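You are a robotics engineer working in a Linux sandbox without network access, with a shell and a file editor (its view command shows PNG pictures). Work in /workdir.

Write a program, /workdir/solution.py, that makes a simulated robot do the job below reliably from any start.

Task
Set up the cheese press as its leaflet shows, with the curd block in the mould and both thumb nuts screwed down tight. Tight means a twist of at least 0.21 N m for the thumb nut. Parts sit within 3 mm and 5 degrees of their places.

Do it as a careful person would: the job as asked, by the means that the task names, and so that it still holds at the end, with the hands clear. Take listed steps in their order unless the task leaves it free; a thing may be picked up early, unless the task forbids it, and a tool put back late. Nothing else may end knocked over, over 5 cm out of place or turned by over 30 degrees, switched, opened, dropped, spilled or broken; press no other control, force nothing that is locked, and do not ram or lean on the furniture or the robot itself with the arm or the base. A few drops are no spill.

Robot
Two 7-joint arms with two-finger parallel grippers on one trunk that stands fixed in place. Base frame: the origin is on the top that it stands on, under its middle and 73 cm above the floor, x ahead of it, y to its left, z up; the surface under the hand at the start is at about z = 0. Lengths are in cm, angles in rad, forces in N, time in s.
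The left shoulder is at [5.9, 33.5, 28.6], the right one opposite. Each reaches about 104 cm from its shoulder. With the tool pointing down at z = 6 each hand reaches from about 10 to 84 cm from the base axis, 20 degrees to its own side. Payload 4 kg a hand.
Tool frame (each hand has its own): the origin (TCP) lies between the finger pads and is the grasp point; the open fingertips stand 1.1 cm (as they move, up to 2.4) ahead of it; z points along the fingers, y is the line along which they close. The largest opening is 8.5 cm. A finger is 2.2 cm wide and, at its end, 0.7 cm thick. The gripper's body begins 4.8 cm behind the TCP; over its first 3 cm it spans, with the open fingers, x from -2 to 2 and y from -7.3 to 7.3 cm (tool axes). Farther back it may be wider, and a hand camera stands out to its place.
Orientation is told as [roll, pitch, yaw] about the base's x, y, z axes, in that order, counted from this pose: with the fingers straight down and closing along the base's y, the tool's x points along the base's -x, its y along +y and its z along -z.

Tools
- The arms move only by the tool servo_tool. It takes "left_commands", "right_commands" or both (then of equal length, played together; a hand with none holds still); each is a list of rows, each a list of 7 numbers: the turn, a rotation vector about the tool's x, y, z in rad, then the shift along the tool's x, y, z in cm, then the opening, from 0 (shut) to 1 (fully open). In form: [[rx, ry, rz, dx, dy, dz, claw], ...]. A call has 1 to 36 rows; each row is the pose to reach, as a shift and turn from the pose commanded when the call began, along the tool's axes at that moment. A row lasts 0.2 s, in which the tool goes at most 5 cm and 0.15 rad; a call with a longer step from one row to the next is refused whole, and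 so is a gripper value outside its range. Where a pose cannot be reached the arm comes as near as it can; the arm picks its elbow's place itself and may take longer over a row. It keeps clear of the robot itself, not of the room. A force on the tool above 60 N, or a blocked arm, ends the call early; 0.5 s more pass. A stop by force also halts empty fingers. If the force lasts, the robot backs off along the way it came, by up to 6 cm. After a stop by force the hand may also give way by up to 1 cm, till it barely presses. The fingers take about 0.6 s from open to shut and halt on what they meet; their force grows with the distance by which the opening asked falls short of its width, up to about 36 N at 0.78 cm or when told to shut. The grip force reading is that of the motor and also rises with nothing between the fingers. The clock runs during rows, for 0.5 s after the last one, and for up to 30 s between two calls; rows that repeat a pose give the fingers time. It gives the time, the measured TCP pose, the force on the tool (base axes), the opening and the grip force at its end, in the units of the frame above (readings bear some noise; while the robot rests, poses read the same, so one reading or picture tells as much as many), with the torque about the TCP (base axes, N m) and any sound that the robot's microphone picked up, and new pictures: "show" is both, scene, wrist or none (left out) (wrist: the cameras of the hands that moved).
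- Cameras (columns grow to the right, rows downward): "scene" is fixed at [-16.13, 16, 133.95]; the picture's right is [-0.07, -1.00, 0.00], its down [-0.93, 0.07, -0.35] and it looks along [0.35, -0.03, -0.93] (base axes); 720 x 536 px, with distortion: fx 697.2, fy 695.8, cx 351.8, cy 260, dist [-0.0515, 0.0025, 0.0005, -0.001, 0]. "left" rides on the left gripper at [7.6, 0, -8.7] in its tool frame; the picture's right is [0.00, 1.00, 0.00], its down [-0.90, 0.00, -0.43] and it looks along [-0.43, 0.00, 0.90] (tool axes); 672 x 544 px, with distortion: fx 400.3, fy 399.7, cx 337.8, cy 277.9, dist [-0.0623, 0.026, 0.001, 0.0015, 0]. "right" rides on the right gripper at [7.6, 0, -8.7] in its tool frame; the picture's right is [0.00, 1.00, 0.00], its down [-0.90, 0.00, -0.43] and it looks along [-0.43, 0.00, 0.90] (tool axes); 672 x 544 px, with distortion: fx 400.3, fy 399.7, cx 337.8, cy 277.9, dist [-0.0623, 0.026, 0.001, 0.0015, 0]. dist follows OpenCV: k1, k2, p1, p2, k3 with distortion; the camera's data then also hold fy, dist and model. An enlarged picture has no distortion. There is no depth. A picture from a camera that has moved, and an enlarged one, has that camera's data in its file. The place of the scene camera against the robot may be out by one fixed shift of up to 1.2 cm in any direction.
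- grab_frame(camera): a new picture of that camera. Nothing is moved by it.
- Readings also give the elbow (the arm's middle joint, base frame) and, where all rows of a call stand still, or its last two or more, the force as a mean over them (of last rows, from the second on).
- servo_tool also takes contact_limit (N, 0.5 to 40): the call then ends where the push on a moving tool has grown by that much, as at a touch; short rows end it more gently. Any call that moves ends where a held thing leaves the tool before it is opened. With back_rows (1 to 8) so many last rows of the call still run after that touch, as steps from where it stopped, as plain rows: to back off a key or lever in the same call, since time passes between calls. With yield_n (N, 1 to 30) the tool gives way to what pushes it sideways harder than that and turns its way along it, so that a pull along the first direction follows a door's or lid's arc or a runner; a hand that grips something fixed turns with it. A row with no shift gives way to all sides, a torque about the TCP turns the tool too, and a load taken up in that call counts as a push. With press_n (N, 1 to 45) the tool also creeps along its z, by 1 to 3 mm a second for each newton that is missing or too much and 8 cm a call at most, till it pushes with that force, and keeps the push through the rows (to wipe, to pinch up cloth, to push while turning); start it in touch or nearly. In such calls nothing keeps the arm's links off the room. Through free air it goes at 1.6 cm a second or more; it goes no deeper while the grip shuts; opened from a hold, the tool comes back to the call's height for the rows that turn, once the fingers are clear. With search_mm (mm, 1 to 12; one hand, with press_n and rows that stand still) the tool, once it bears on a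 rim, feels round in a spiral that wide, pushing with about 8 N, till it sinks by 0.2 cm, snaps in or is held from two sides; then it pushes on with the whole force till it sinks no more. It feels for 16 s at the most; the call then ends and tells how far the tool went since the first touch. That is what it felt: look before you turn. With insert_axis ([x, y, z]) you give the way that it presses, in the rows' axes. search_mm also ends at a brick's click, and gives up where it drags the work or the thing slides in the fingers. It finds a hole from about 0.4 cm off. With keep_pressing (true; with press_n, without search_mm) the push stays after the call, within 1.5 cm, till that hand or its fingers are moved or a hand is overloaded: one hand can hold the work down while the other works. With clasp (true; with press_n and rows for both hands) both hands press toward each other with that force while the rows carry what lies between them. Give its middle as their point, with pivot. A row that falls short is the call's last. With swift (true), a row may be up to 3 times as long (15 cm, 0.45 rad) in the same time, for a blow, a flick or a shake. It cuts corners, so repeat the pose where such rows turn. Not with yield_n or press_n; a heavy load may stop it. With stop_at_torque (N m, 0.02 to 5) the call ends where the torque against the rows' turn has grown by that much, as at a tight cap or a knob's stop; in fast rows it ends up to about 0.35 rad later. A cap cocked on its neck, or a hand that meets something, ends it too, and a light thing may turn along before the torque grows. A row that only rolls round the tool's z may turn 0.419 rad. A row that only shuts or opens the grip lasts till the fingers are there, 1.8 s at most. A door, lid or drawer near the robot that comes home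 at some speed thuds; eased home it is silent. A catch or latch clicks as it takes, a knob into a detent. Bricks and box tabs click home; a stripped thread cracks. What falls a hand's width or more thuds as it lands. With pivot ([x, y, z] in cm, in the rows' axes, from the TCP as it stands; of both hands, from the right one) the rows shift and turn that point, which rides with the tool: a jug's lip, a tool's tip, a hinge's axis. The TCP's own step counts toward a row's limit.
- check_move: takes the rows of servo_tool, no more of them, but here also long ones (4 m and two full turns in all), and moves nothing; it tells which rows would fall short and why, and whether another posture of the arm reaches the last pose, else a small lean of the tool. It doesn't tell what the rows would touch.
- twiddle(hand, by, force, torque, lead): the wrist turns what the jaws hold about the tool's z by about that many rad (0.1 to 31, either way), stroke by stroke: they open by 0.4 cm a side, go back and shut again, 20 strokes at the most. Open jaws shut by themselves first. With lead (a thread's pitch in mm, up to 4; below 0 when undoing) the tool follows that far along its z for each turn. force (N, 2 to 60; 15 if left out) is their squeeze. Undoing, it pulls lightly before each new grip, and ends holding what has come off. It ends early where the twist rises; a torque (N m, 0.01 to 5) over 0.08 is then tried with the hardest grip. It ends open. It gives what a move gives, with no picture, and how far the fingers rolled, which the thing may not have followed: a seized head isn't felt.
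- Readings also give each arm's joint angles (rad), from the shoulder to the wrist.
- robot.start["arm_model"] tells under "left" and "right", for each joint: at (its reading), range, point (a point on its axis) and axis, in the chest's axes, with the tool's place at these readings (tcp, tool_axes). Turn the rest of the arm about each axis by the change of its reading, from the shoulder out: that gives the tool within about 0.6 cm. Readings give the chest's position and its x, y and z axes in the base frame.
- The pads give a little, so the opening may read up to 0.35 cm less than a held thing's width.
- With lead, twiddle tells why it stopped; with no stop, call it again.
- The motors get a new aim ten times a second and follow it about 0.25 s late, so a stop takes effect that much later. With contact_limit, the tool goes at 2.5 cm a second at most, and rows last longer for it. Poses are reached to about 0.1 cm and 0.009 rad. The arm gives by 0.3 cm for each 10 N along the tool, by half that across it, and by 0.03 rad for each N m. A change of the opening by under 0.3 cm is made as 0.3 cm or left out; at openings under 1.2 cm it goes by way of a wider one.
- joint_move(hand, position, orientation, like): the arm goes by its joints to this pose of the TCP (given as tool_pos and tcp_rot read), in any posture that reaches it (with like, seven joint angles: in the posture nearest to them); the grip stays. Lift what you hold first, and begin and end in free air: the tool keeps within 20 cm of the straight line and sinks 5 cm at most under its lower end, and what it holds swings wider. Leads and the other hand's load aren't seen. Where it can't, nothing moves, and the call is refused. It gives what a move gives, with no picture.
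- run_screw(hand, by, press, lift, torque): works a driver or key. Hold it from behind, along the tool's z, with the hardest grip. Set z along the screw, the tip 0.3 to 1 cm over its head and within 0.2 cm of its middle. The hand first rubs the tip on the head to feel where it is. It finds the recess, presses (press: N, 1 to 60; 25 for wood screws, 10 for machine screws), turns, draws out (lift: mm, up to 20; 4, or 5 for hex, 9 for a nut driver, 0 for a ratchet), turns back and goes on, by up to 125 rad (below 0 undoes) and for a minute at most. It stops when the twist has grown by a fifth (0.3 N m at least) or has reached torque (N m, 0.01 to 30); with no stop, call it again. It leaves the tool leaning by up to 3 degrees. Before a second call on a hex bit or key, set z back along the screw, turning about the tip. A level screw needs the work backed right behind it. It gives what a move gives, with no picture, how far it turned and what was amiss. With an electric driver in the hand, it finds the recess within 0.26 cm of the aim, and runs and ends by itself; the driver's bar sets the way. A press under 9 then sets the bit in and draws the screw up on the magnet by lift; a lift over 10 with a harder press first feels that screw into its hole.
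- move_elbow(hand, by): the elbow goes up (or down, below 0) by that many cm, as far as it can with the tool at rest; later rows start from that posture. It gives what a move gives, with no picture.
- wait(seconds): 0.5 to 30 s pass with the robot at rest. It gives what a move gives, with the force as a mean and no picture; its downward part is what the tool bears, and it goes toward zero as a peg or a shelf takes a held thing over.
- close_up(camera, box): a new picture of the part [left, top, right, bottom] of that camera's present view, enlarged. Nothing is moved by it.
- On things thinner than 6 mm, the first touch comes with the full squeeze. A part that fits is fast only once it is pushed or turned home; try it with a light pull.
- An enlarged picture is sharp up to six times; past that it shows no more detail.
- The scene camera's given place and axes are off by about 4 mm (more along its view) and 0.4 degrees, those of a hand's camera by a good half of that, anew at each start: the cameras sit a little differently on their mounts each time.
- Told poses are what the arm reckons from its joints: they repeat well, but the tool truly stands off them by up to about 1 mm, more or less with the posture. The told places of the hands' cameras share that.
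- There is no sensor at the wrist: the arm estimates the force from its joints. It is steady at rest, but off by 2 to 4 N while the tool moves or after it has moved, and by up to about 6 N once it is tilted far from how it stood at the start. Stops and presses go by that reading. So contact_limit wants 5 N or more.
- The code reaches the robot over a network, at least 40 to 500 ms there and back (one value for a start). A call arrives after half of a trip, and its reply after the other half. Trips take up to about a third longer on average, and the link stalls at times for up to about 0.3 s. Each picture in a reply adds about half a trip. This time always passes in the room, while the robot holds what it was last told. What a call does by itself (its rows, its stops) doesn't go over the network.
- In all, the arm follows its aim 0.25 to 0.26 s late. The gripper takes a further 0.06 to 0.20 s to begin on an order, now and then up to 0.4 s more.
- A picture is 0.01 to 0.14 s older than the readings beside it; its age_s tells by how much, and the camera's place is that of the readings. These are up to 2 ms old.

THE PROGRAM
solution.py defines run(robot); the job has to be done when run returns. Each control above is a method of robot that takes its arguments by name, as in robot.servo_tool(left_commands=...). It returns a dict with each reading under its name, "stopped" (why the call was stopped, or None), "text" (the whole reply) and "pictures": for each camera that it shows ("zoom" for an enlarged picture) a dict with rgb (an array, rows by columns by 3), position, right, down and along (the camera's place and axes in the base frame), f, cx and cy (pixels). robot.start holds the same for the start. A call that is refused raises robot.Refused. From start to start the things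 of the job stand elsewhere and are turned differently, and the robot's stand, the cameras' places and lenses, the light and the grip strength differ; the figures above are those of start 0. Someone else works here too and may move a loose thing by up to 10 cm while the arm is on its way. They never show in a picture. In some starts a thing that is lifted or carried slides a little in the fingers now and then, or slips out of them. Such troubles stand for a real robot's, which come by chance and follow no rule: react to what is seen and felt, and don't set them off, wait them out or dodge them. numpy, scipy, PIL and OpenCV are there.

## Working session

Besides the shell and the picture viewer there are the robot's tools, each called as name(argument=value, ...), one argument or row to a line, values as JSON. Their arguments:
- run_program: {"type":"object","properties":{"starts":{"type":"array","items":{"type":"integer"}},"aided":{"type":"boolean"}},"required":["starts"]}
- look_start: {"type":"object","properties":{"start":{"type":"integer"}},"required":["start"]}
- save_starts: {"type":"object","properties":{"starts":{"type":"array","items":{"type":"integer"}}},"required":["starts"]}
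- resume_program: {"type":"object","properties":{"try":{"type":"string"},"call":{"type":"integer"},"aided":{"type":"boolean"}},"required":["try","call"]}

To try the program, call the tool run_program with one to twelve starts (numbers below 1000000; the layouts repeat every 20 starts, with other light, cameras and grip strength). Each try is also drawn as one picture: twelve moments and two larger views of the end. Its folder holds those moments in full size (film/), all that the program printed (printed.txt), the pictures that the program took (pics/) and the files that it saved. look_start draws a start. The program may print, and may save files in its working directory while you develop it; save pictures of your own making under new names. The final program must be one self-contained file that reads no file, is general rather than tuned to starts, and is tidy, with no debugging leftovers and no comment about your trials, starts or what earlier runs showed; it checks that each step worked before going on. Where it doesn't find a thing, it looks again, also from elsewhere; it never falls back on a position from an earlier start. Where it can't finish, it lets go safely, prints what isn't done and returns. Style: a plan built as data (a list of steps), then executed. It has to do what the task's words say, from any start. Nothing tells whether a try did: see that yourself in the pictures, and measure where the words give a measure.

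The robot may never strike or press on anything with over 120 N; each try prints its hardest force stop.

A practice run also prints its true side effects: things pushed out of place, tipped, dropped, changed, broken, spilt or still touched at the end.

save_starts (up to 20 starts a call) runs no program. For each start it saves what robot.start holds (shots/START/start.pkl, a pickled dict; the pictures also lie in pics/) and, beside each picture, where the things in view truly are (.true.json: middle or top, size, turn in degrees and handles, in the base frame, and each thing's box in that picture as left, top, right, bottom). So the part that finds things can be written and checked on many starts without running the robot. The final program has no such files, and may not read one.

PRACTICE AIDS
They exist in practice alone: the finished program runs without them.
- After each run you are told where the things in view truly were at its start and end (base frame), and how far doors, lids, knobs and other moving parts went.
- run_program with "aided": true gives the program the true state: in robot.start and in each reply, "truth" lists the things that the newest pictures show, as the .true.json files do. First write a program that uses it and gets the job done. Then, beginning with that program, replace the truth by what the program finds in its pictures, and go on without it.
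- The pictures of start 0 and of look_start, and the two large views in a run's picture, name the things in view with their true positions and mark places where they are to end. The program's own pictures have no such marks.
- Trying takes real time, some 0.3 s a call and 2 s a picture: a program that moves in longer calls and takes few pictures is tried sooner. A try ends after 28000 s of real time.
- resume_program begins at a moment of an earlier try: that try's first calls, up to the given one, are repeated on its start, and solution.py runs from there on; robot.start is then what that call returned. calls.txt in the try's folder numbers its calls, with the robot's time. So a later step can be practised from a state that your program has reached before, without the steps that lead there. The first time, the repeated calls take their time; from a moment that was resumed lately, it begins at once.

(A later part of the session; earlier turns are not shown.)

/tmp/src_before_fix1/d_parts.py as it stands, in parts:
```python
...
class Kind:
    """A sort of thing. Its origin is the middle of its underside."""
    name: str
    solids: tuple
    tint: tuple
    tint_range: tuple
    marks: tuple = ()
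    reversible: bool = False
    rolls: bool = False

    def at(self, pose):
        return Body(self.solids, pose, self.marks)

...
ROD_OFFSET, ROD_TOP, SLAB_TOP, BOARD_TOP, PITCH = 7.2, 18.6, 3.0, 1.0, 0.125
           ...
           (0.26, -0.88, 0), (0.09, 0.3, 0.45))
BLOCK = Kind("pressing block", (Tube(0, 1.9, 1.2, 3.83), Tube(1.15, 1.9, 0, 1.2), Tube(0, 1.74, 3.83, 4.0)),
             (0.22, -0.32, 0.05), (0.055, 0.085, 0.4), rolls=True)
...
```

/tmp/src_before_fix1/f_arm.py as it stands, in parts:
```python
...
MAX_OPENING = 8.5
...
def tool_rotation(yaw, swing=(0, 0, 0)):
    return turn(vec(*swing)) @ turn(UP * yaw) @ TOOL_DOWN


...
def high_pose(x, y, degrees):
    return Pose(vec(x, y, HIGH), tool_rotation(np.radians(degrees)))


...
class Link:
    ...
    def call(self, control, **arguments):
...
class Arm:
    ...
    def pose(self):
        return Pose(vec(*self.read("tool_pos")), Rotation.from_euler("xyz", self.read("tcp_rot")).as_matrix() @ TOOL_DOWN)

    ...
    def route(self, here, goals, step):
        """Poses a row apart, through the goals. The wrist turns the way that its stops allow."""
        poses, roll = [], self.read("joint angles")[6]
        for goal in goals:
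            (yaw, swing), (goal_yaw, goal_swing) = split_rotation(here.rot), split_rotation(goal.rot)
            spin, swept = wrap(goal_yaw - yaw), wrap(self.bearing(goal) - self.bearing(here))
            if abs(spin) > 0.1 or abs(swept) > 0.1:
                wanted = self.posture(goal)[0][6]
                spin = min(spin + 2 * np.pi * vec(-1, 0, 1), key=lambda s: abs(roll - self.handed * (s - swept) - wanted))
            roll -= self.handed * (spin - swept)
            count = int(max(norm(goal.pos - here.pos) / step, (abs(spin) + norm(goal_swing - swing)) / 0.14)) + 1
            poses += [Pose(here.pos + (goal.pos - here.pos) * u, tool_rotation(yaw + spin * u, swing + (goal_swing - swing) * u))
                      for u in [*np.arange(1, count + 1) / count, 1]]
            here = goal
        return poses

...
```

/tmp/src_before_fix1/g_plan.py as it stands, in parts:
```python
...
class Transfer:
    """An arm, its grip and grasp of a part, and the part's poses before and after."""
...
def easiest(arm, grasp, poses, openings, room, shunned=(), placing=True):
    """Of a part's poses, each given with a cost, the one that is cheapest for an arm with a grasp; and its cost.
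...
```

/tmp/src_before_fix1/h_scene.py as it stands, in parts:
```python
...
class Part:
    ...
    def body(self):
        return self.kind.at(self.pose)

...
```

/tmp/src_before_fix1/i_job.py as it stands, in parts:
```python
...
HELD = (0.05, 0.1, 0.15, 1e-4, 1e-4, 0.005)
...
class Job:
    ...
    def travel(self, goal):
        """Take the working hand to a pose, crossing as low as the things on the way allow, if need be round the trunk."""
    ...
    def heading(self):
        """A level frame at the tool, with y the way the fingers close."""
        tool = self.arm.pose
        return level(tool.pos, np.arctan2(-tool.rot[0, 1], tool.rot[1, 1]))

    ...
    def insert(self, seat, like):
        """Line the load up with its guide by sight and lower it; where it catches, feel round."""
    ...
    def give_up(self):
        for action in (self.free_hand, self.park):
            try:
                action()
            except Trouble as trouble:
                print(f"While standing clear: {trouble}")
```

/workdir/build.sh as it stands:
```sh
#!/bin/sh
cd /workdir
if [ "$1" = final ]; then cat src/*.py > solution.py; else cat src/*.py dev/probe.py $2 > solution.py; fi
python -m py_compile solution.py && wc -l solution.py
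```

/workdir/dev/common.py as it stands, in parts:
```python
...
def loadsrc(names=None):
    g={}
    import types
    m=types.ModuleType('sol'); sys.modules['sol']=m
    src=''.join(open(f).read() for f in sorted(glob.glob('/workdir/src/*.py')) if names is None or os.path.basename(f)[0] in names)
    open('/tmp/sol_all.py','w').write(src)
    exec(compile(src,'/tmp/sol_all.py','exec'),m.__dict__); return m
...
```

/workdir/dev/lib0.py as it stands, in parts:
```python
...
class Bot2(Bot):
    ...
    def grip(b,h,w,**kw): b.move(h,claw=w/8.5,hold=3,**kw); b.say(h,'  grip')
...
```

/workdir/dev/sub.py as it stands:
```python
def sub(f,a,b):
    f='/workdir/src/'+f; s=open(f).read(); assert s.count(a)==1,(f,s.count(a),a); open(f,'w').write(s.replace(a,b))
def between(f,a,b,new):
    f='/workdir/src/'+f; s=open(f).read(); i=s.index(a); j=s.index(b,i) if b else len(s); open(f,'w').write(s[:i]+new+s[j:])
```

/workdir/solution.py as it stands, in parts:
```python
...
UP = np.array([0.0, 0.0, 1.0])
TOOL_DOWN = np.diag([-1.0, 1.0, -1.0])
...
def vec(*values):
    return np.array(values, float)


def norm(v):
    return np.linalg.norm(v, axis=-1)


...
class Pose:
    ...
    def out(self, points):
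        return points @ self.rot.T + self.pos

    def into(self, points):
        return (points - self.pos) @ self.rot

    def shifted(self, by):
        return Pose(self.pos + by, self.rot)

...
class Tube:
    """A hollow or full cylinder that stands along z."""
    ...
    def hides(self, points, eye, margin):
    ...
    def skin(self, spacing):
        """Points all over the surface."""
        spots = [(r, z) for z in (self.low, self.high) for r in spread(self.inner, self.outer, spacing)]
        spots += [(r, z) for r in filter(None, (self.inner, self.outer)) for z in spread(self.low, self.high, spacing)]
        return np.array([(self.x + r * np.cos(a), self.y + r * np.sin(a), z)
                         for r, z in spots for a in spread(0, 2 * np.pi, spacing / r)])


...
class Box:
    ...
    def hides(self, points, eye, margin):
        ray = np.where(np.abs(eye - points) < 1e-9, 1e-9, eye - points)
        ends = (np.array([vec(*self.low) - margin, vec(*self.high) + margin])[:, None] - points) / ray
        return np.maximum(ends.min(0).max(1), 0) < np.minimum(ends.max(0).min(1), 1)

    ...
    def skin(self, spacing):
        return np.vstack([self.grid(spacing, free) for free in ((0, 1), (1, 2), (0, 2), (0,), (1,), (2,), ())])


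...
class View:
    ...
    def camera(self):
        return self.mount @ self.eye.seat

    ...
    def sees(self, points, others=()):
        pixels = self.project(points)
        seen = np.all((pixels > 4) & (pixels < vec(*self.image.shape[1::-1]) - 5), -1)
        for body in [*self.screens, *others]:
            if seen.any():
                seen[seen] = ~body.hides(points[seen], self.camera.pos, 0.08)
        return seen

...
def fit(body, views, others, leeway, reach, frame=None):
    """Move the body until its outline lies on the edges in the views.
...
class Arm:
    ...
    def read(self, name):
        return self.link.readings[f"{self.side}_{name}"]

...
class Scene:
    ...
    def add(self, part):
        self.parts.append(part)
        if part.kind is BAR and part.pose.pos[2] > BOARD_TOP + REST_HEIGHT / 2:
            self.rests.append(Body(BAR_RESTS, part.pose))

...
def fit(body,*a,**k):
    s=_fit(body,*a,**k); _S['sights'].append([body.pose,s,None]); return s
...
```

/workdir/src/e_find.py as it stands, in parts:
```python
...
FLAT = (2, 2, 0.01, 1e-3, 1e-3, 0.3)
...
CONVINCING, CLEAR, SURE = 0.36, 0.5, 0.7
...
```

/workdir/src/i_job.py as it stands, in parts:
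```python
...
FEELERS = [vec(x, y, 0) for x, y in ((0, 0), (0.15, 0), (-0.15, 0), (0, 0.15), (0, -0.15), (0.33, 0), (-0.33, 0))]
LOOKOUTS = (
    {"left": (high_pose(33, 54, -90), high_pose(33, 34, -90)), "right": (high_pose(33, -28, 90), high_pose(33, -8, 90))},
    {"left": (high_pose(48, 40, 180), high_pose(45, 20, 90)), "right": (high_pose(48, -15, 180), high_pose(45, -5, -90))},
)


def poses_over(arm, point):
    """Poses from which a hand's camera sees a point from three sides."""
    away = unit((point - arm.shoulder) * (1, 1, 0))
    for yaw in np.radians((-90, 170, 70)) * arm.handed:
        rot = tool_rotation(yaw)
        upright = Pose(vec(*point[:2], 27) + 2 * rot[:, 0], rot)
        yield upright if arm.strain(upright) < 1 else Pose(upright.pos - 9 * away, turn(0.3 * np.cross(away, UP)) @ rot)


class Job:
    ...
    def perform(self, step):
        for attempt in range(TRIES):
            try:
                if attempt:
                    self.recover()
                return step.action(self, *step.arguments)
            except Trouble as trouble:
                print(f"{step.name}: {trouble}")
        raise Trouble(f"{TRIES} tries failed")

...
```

View /workdir/dev/a.png

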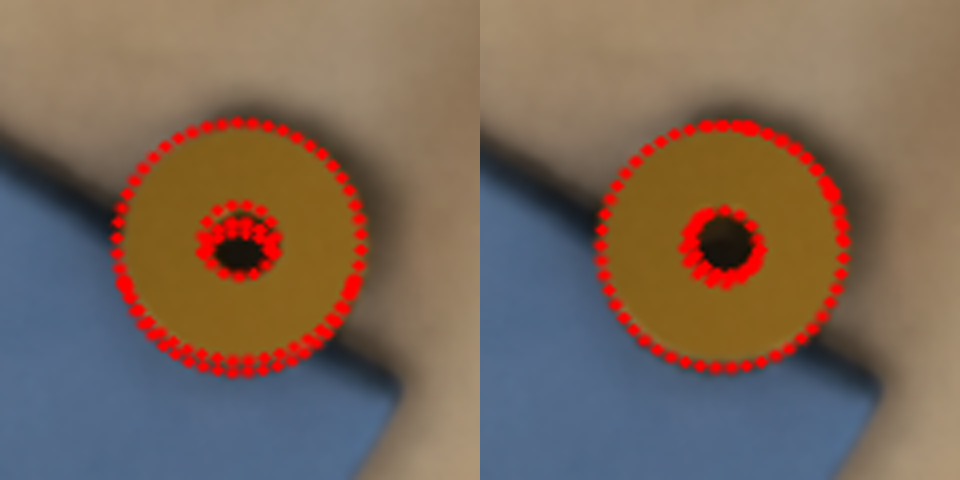

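```bash
cd /workdir && ./build.sh final && awk 'length>120{print FILENAME":"FNR": "length}' src/*.py | tr '\n' ' '; echo; python - <<'EOF'
import ast,re,collections
src=open('/workdir/solution.py').read(); t=ast.parse(src)
names=set()
for n in ast.walk(t):
    if isinstance(n,(ast.FunctionDef,ast.ClassDef)): names.add(n.name)
    if isinstance(n,ast.Name) and isinstance(n.ctx,ast.Store): names.add(n.id)
    if isinstance(n,ast.Attribute) and isinstance(n.ctx,ast.Store): names.add(n.attr)
    if isinstance(n,ast.arg): names.add(n.arg)
    if isinstance(n,ast.alias): names.add(n.asname or n.name)
uses=collections.Counter()
for n in ast.walk(t):
    if isinstance(n,ast.Name) and isinstance(n.ctx,ast.Load): uses[n.id]+=1
    if isinstance(n,ast.Attribute) and isinstance(n.ctx,ast.Load): uses[n.attr]+=1
print('unused:',sorted(x for x in names if not uses[x]))
# unused locals / args per function
for f in ast.walk(t):
    if isinstance(f,ast.FunctionDef):
        st={n.id for n in ast.walk(f) if isinstance(n,ast.Name) and isinstance(n.ctx,ast.Store)}|{a.arg for a in f.args.args}
        ld={n.id for n in ast.walk(f) if isinstance(n,ast.Name) and isinstance(n.ctx,ast.Load)}
        if st-ld-{'self','_'}: print(f.name,st-ld-{'self','_'})
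EOF
python -m pyflakes solution.py 2>&1 | head; python -m pycodestyle --max-line-length=120 solution.py 2>&1 | head -5; awk 'length>120{print FILENAME":"FNR": "$0}' src/*.py
```

```text
1617 solution.py
src/d_parts.py:63: 121 src/d_parts.py:69: 123 src/d_parts.py:70: 129 src/e_find.py:54: 121 src/f_arm.py:82: 122 src/f_arm.py:133: 122 src/f_arm.py:136: 129 src/f_arm.py:142: 122 src/g_plan.py:157: 127 src/g_plan.py:161: 122 src/h_scene.py:101: 122 src/h_scene.py:189: 128 src/h_scene.py:197: 124 src/i_job.py:13: 121 src/i_job.py:14: 122 src/i_job.py:39: 122 src/i_job.py:193: 130 src/i_job.py:236: 126 src/i_job.py:300: 125 
unused: ['_', '__init__', '__matmul__', 'run']
outline {'eye'}
python3.13: No module named pyflakes
python3.13: No module named pycodestyle
src/d_parts.py:63: LID = Kind("lid", (Tube(0, 1.0, 0.78, 2.65), Tube(0, 2.7, 0.25, 0.78), Tube(0, 2.45, 0, 0.25), Tube(0, 0.83, 2.65, 2.8)),
src/d_parts.py:69: COLLAR = Kind("collar", (Tube(0.48, 1.2, 0, 1.18),), (-0.03, 0.04, -0.65), (0.08, 0.09, 0.35), reversible=True, rolls=True)
src/d_parts.py:70: NUT = Kind("thumb nut", (Tube(0.48, 1.59, 0.5, 1.49), Tube(0.48, 0.8, 0, 0.5)), (0.2, -0.85, -0.1), (0.12, 0.3, 0.6), rolls=True)
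src/e_find.py:54:     shown = np.array([outer & view.sees(points, others) & ~body.hides(points, view.camera.pos, -0.02) for view in views])
src/f_arm.py:82:         return Pose(vec(*self.read("tool_pos")), Rotation.from_euler("xyz", self.read("tcp_rot")).as_matrix() @ TOOL_DOWN)
src/f_arm.py:133:                 spin = min(spin + 2 * np.pi * vec(-1, 0, 1), key=lambda s: abs(roll - self.handed * (s - swept) - wanted))
src/f_arm.py:136:             poses += [Pose(here.pos + (goal.pos - here.pos) * u, tool_rotation(yaw + spin * u, swing + (goal_swing - swing) * u))
src/f_arm.py:142:         return [[*map(float, Rotation.from_matrix(start.rot.T @ pose.rot).as_rotvec()), *map(float, start.into(pose.pos)),
src/g_plan.py:157:                 effort, start = easiest(arm, grasp, starts, (grip.width, grip.width + grip.room), room, shunned, placing=False)
src/g_plan.py:161:                 best = min(best, Transfer(cost + effort, arm, grip, grasp, start, target), key=lambda option: option.cost)
src/h_scene.py:101:         spots = board.pose.out(np.array([(x, y, BOARD_TOP) for x in np.arange(-12, 9, 2) for y in np.arange(-28, 29, 2)]))
src/h_scene.py:189:         part.pose = (anew if anew.score > CONVINCING and anew.evidence > kept.evidence - 0.07 * kept.extent else kept).body.pose
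src/h_scene.py:197:                 if view.sees(part.body.skin(1.0), others).all() and fit(part.body, [view], others, FLAT, 0.5).score < CLEAR:
src/i_job.py:13:     {"left": (high_pose(33, 54, -90), high_pose(33, 34, -90)), "right": (high_pose(33, -28, 90), high_pose(33, -8, 90))},
src/i_job.py:14:     {"left": (high_pose(48, 40, 180), high_pose(45, 20, 90)), "right": (high_pose(48, -15, 180), high_pose(45, -5, -90))},
src/i_job.py:39:         """Take the working hand to a pose, crossing as low as the things on the way allow, if need be round the trunk."""
src/i_job.py:193:         fits = [fit(part.kind.at(held.shifted(-UP * slide)), [view], others, HELD, 0.35, self.heading()) for slide in (0, 0.5, 1)]
src/i_job.py:236:             self.travel(min((over.shifted(side * over.rot[:, 1]) for side in (seat.aside, -seat.aside)), key=self.arm.strain))
src/i_job.py:300:         reply = self.link.call("twiddle", hand=self.arm.side, by=float(angle), force=squeeze, torque=torque, lead=10 * PITCH)
```

```bash
cd /workdir && python - <<'EOF'
import sys,glob,re; sys.path.insert(0,'/workdir/dev')
from sub import *
between('d_parts.py','LID = Kind(','BLOCK = Kind(','''LID = Kind("lid", (Tube(0, 1.0, 0.78, 2.65), Tube(0, 2.7, 0.25, 0.78), Tube(0, 2.45, 0, 0.25),
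                   Tube(0, 0.83, 2.65, 2.8)), (0.26, -0.88, 0), (0.09, 0.3, 0.45))
''')
between('d_parts.py','COLLAR = Kind(',None,'''COLLAR = Kind("collar", (Tube(0.48, 1.2, 0, 1.18),), (-0.03, 0.04, -0.65), (0.08, 0.09, 0.35),
              reversible=True, rolls=True)
NUT = Kind("thumb nut", (Tube(0.48, 1.59, 0.5, 1.49), Tube(0.48, 0.8, 0, 0.5)), (0.2, -0.85, -0.1), (0.12, 0.3, 0.6),
           rolls=True)
''')
sub('d_parts.py','''    """A sort of thing. Its origin is the middle of its underside."""''','''    """A sort of thing: its shape and its colour. Its origin is the middle of its underside.

    One that is reversible may stand either way up; one that rolls may be found lying on its side.
    """''')
sub('e_find.py','''    shown = np.array([outer & view.sees(points, others) & ~body.hides(points, view.camera.pos, -0.02) for view in views])''',
'''    shown = np.array([outer & view.sees(points, others) & ~body.hides(points, view.camera.pos, -0.02)
                      for view in views])''')
sub('f_arm.py','''        return Pose(vec(*self.read("tool_pos")), Rotation.from_euler("xyz", self.read("tcp_rot")).as_matrix() @ TOOL_DOWN)''',
'''        turned = Rotation.from_euler("xyz", self.read("tcp_rot")).as_matrix()
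        return Pose(vec(*self.read("tool_pos")), turned @ TOOL_DOWN)''')
sub('f_arm.py','''                spin = min(spin + 2 * np.pi * vec(-1, 0, 1), key=lambda s: abs(roll - self.handed * (s - swept) - wanted))''',
'''                spins = spin + 2 * np.pi * vec(-1, 0, 1)
                spin = spins[np.abs(roll - self.handed * (spins - swept) - wanted).argmin()]''')
sub('f_arm.py','''            count = int(max(norm(goal.pos - here.pos) / step, (abs(spin) + norm(goal_swing - swing)) / 0.14)) + 1
            poses += [Pose(here.pos + (goal.pos - here.pos) * u, tool_rotation(yaw + spin * u, swing + (goal_swing - swing) * u))
''','''            shift, sway = goal.pos - here.pos, goal_swing - swing
            count = int(max(norm(shift) / step, (abs(spin) + norm(sway)) / 0.14)) + 1
            poses += [Pose(here.pos + shift * u, tool_rotation(yaw + spin * u, swing + sway * u))
''')
sub('f_arm.py','''        return [[*map(float, Rotation.from_matrix(start.rot.T @ pose.rot).as_rotvec()), *map(float, start.into(pose.pos)),
                 float(self.opening / MAX_OPENING)] for pose in poses]''','''        return [np.r_[Rotation.from_matrix(start.rot.T @ pose.rot).as_rotvec(), start.into(pose.pos),
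                      self.opening / MAX_OPENING].tolist() for pose in poses]''')
sub('g_plan.py','''                effort, start = easiest(arm, grasp, starts, (grip.width, grip.width + grip.room), room, shunned, placing=False)''',
'''                openings = grip.width, grip.width + grip.room
                effort, start = easiest(arm, grasp, starts, openings, room, shunned, placing=False)''')
sub('g_plan.py','''                best = min(best, Transfer(cost + effort, arm, grip, grasp, start, target), key=lambda option: option.cost)''',
'''                if cost + effort < best.cost:
                    best = Transfer(cost + effort, arm, grip, grasp, start, target)''')
sub('h_scene.py','''        spots = board.pose.out(np.array([(x, y, BOARD_TOP) for x in np.arange(-12, 9, 2) for y in np.arange(-28, 29, 2)]))''',
'''        spots = board.pose.out(np.array(list(product(range(-12, 9, 2), range(-28, 29, 2), [BOARD_TOP]))))''')
sub('h_scene.py','''        part.pose = (anew if anew.score > CONVINCING and anew.evidence > kept.evidence - 0.07 * kept.extent else kept).body.pose''',
'''        as_good = anew.score > CONVINCING and anew.evidence > kept.evidence - 0.07 * kept.extent
        part.pose = (anew if as_good else kept).body.pose''')
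sub('h_scene.py','''                if view.sees(part.body.skin(1.0), others).all() and fit(part.body, [view], others, FLAT, 0.5).score < CLEAR:''',
'''                in_full_view = view.sees(part.body.skin(1.0), others).all()
                if in_full_view and fit(part.body, [view], others, FLAT, 0.5).score < CLEAR:''')
between('i_job.py','LOOKOUTS = (','\n\n\ndef poses_over','''LOOKOUTS = (
    {"left": (high_pose(33, 54, -90), high_pose(33, 34, -90)),
     "right": (high_pose(33, -28, 90), high_pose(33, -8, 90))},
    {"left": (high_pose(48, 40, 180), high_pose(45, 20, 90)),
     "right": (high_pose(48, -15, 180), high_pose(45, -5, -90))},
)''')
sub('i_job.py','''"""Take the working hand to a pose, crossing as low as the things on the way allow, if need be round the trunk."""''',
'''"""Take the working hand to a pose, as low as the things on the way allow, and round the trunk if need be."""''')
sub('i_job.py','''        fits = [fit(part.kind.at(held.shifted(-UP * slide)), [view], others, HELD, 0.35, self.heading()) for slide in (0, 0.5, 1)]''',
'''        fits = [fit(part.kind.at(held.shifted(-UP * slide)), [view], others, HELD, 0.35, self.heading())
                for slide in (0, 0.5, 1)]''')
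sub('i_job.py','''            self.travel(min((over.shifted(side * over.rot[:, 1]) for side in (seat.aside, -seat.aside)), key=self.arm.strain))''',
'''            sides = [over.shifted(side * over.rot[:, 1]) for side in (seat.aside, -seat.aside)]
            self.travel(min(sides, key=self.arm.strain))''')
sub('i_job.py','''        reply = self.link.call("twiddle", hand=self.arm.side, by=float(angle), force=squeeze, torque=torque, lead=10 * PITCH)''',
'''        reply = self.link.call("twiddle", hand=self.arm.side, by=float(angle), force=squeeze, torque=torque,
                               lead=10 * PITCH)''')
sub('j_run.py','''        except Trouble as trouble:
            job.give_up()
            print(f"Stopped, as {trouble}. Not done''','''        except Exception as trouble:
            job.give_up()
            print(f"Stopped: {trouble}. Not done''')
sub('i_job.py','''            except Trouble as trouble:
                print(f"While standing clear''','''            except Exception as trouble:
                print(f"While standing clear''')
# two blank lines before each section rule, rules of one length
for i,f in enumerate(sorted(glob.glob('/workdir/src/*.py'))):
    s=open(f).read().strip('\n')+'\n'
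    s=re.sub(r'^# -{20,} (.*)$',lambda m:'# '+'-'*(117-len(m[1]))+' '+m[1],s,flags=re.M)
    open(f,'w').write(('\n\n' if i else '')+s)
EOF
./build.sh final; awk 'length>120{print FILENAME":"FNR": "$0}' solution.py; grep -n '^# \|  # ' solution.py
```

```text
1638 solution.py
23:# ------------------------------------------------------------------------------------------------------------- geometry
105:# --------------------------------------------------------------------------------------------------------------- shapes
219:# --------------------------------------------------------------------------------------------------------------- vision
409:# ---------------------------------------------------------------------------------------------------- the press's parts
485:# ------------------------------------------------------------------------------------------------------- finding things
630:# ----------------------------------------------------------------------------------------------------------------- arms
828:# ------------------------------------------------------------------------------------------------------ choosing grasps
995:# ---------------------------------------------------------------------------------------------- keeping track of things
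1195:# -------------------------------------------------------------------------------------------------------------- the job
1230:    # -- moving and looking
1313:    # -- handling one part
1471:    # -- the nuts
1509:    # -- the steps
1600:# ------------------------------------------------------------------------------------------------------------- the plan
```

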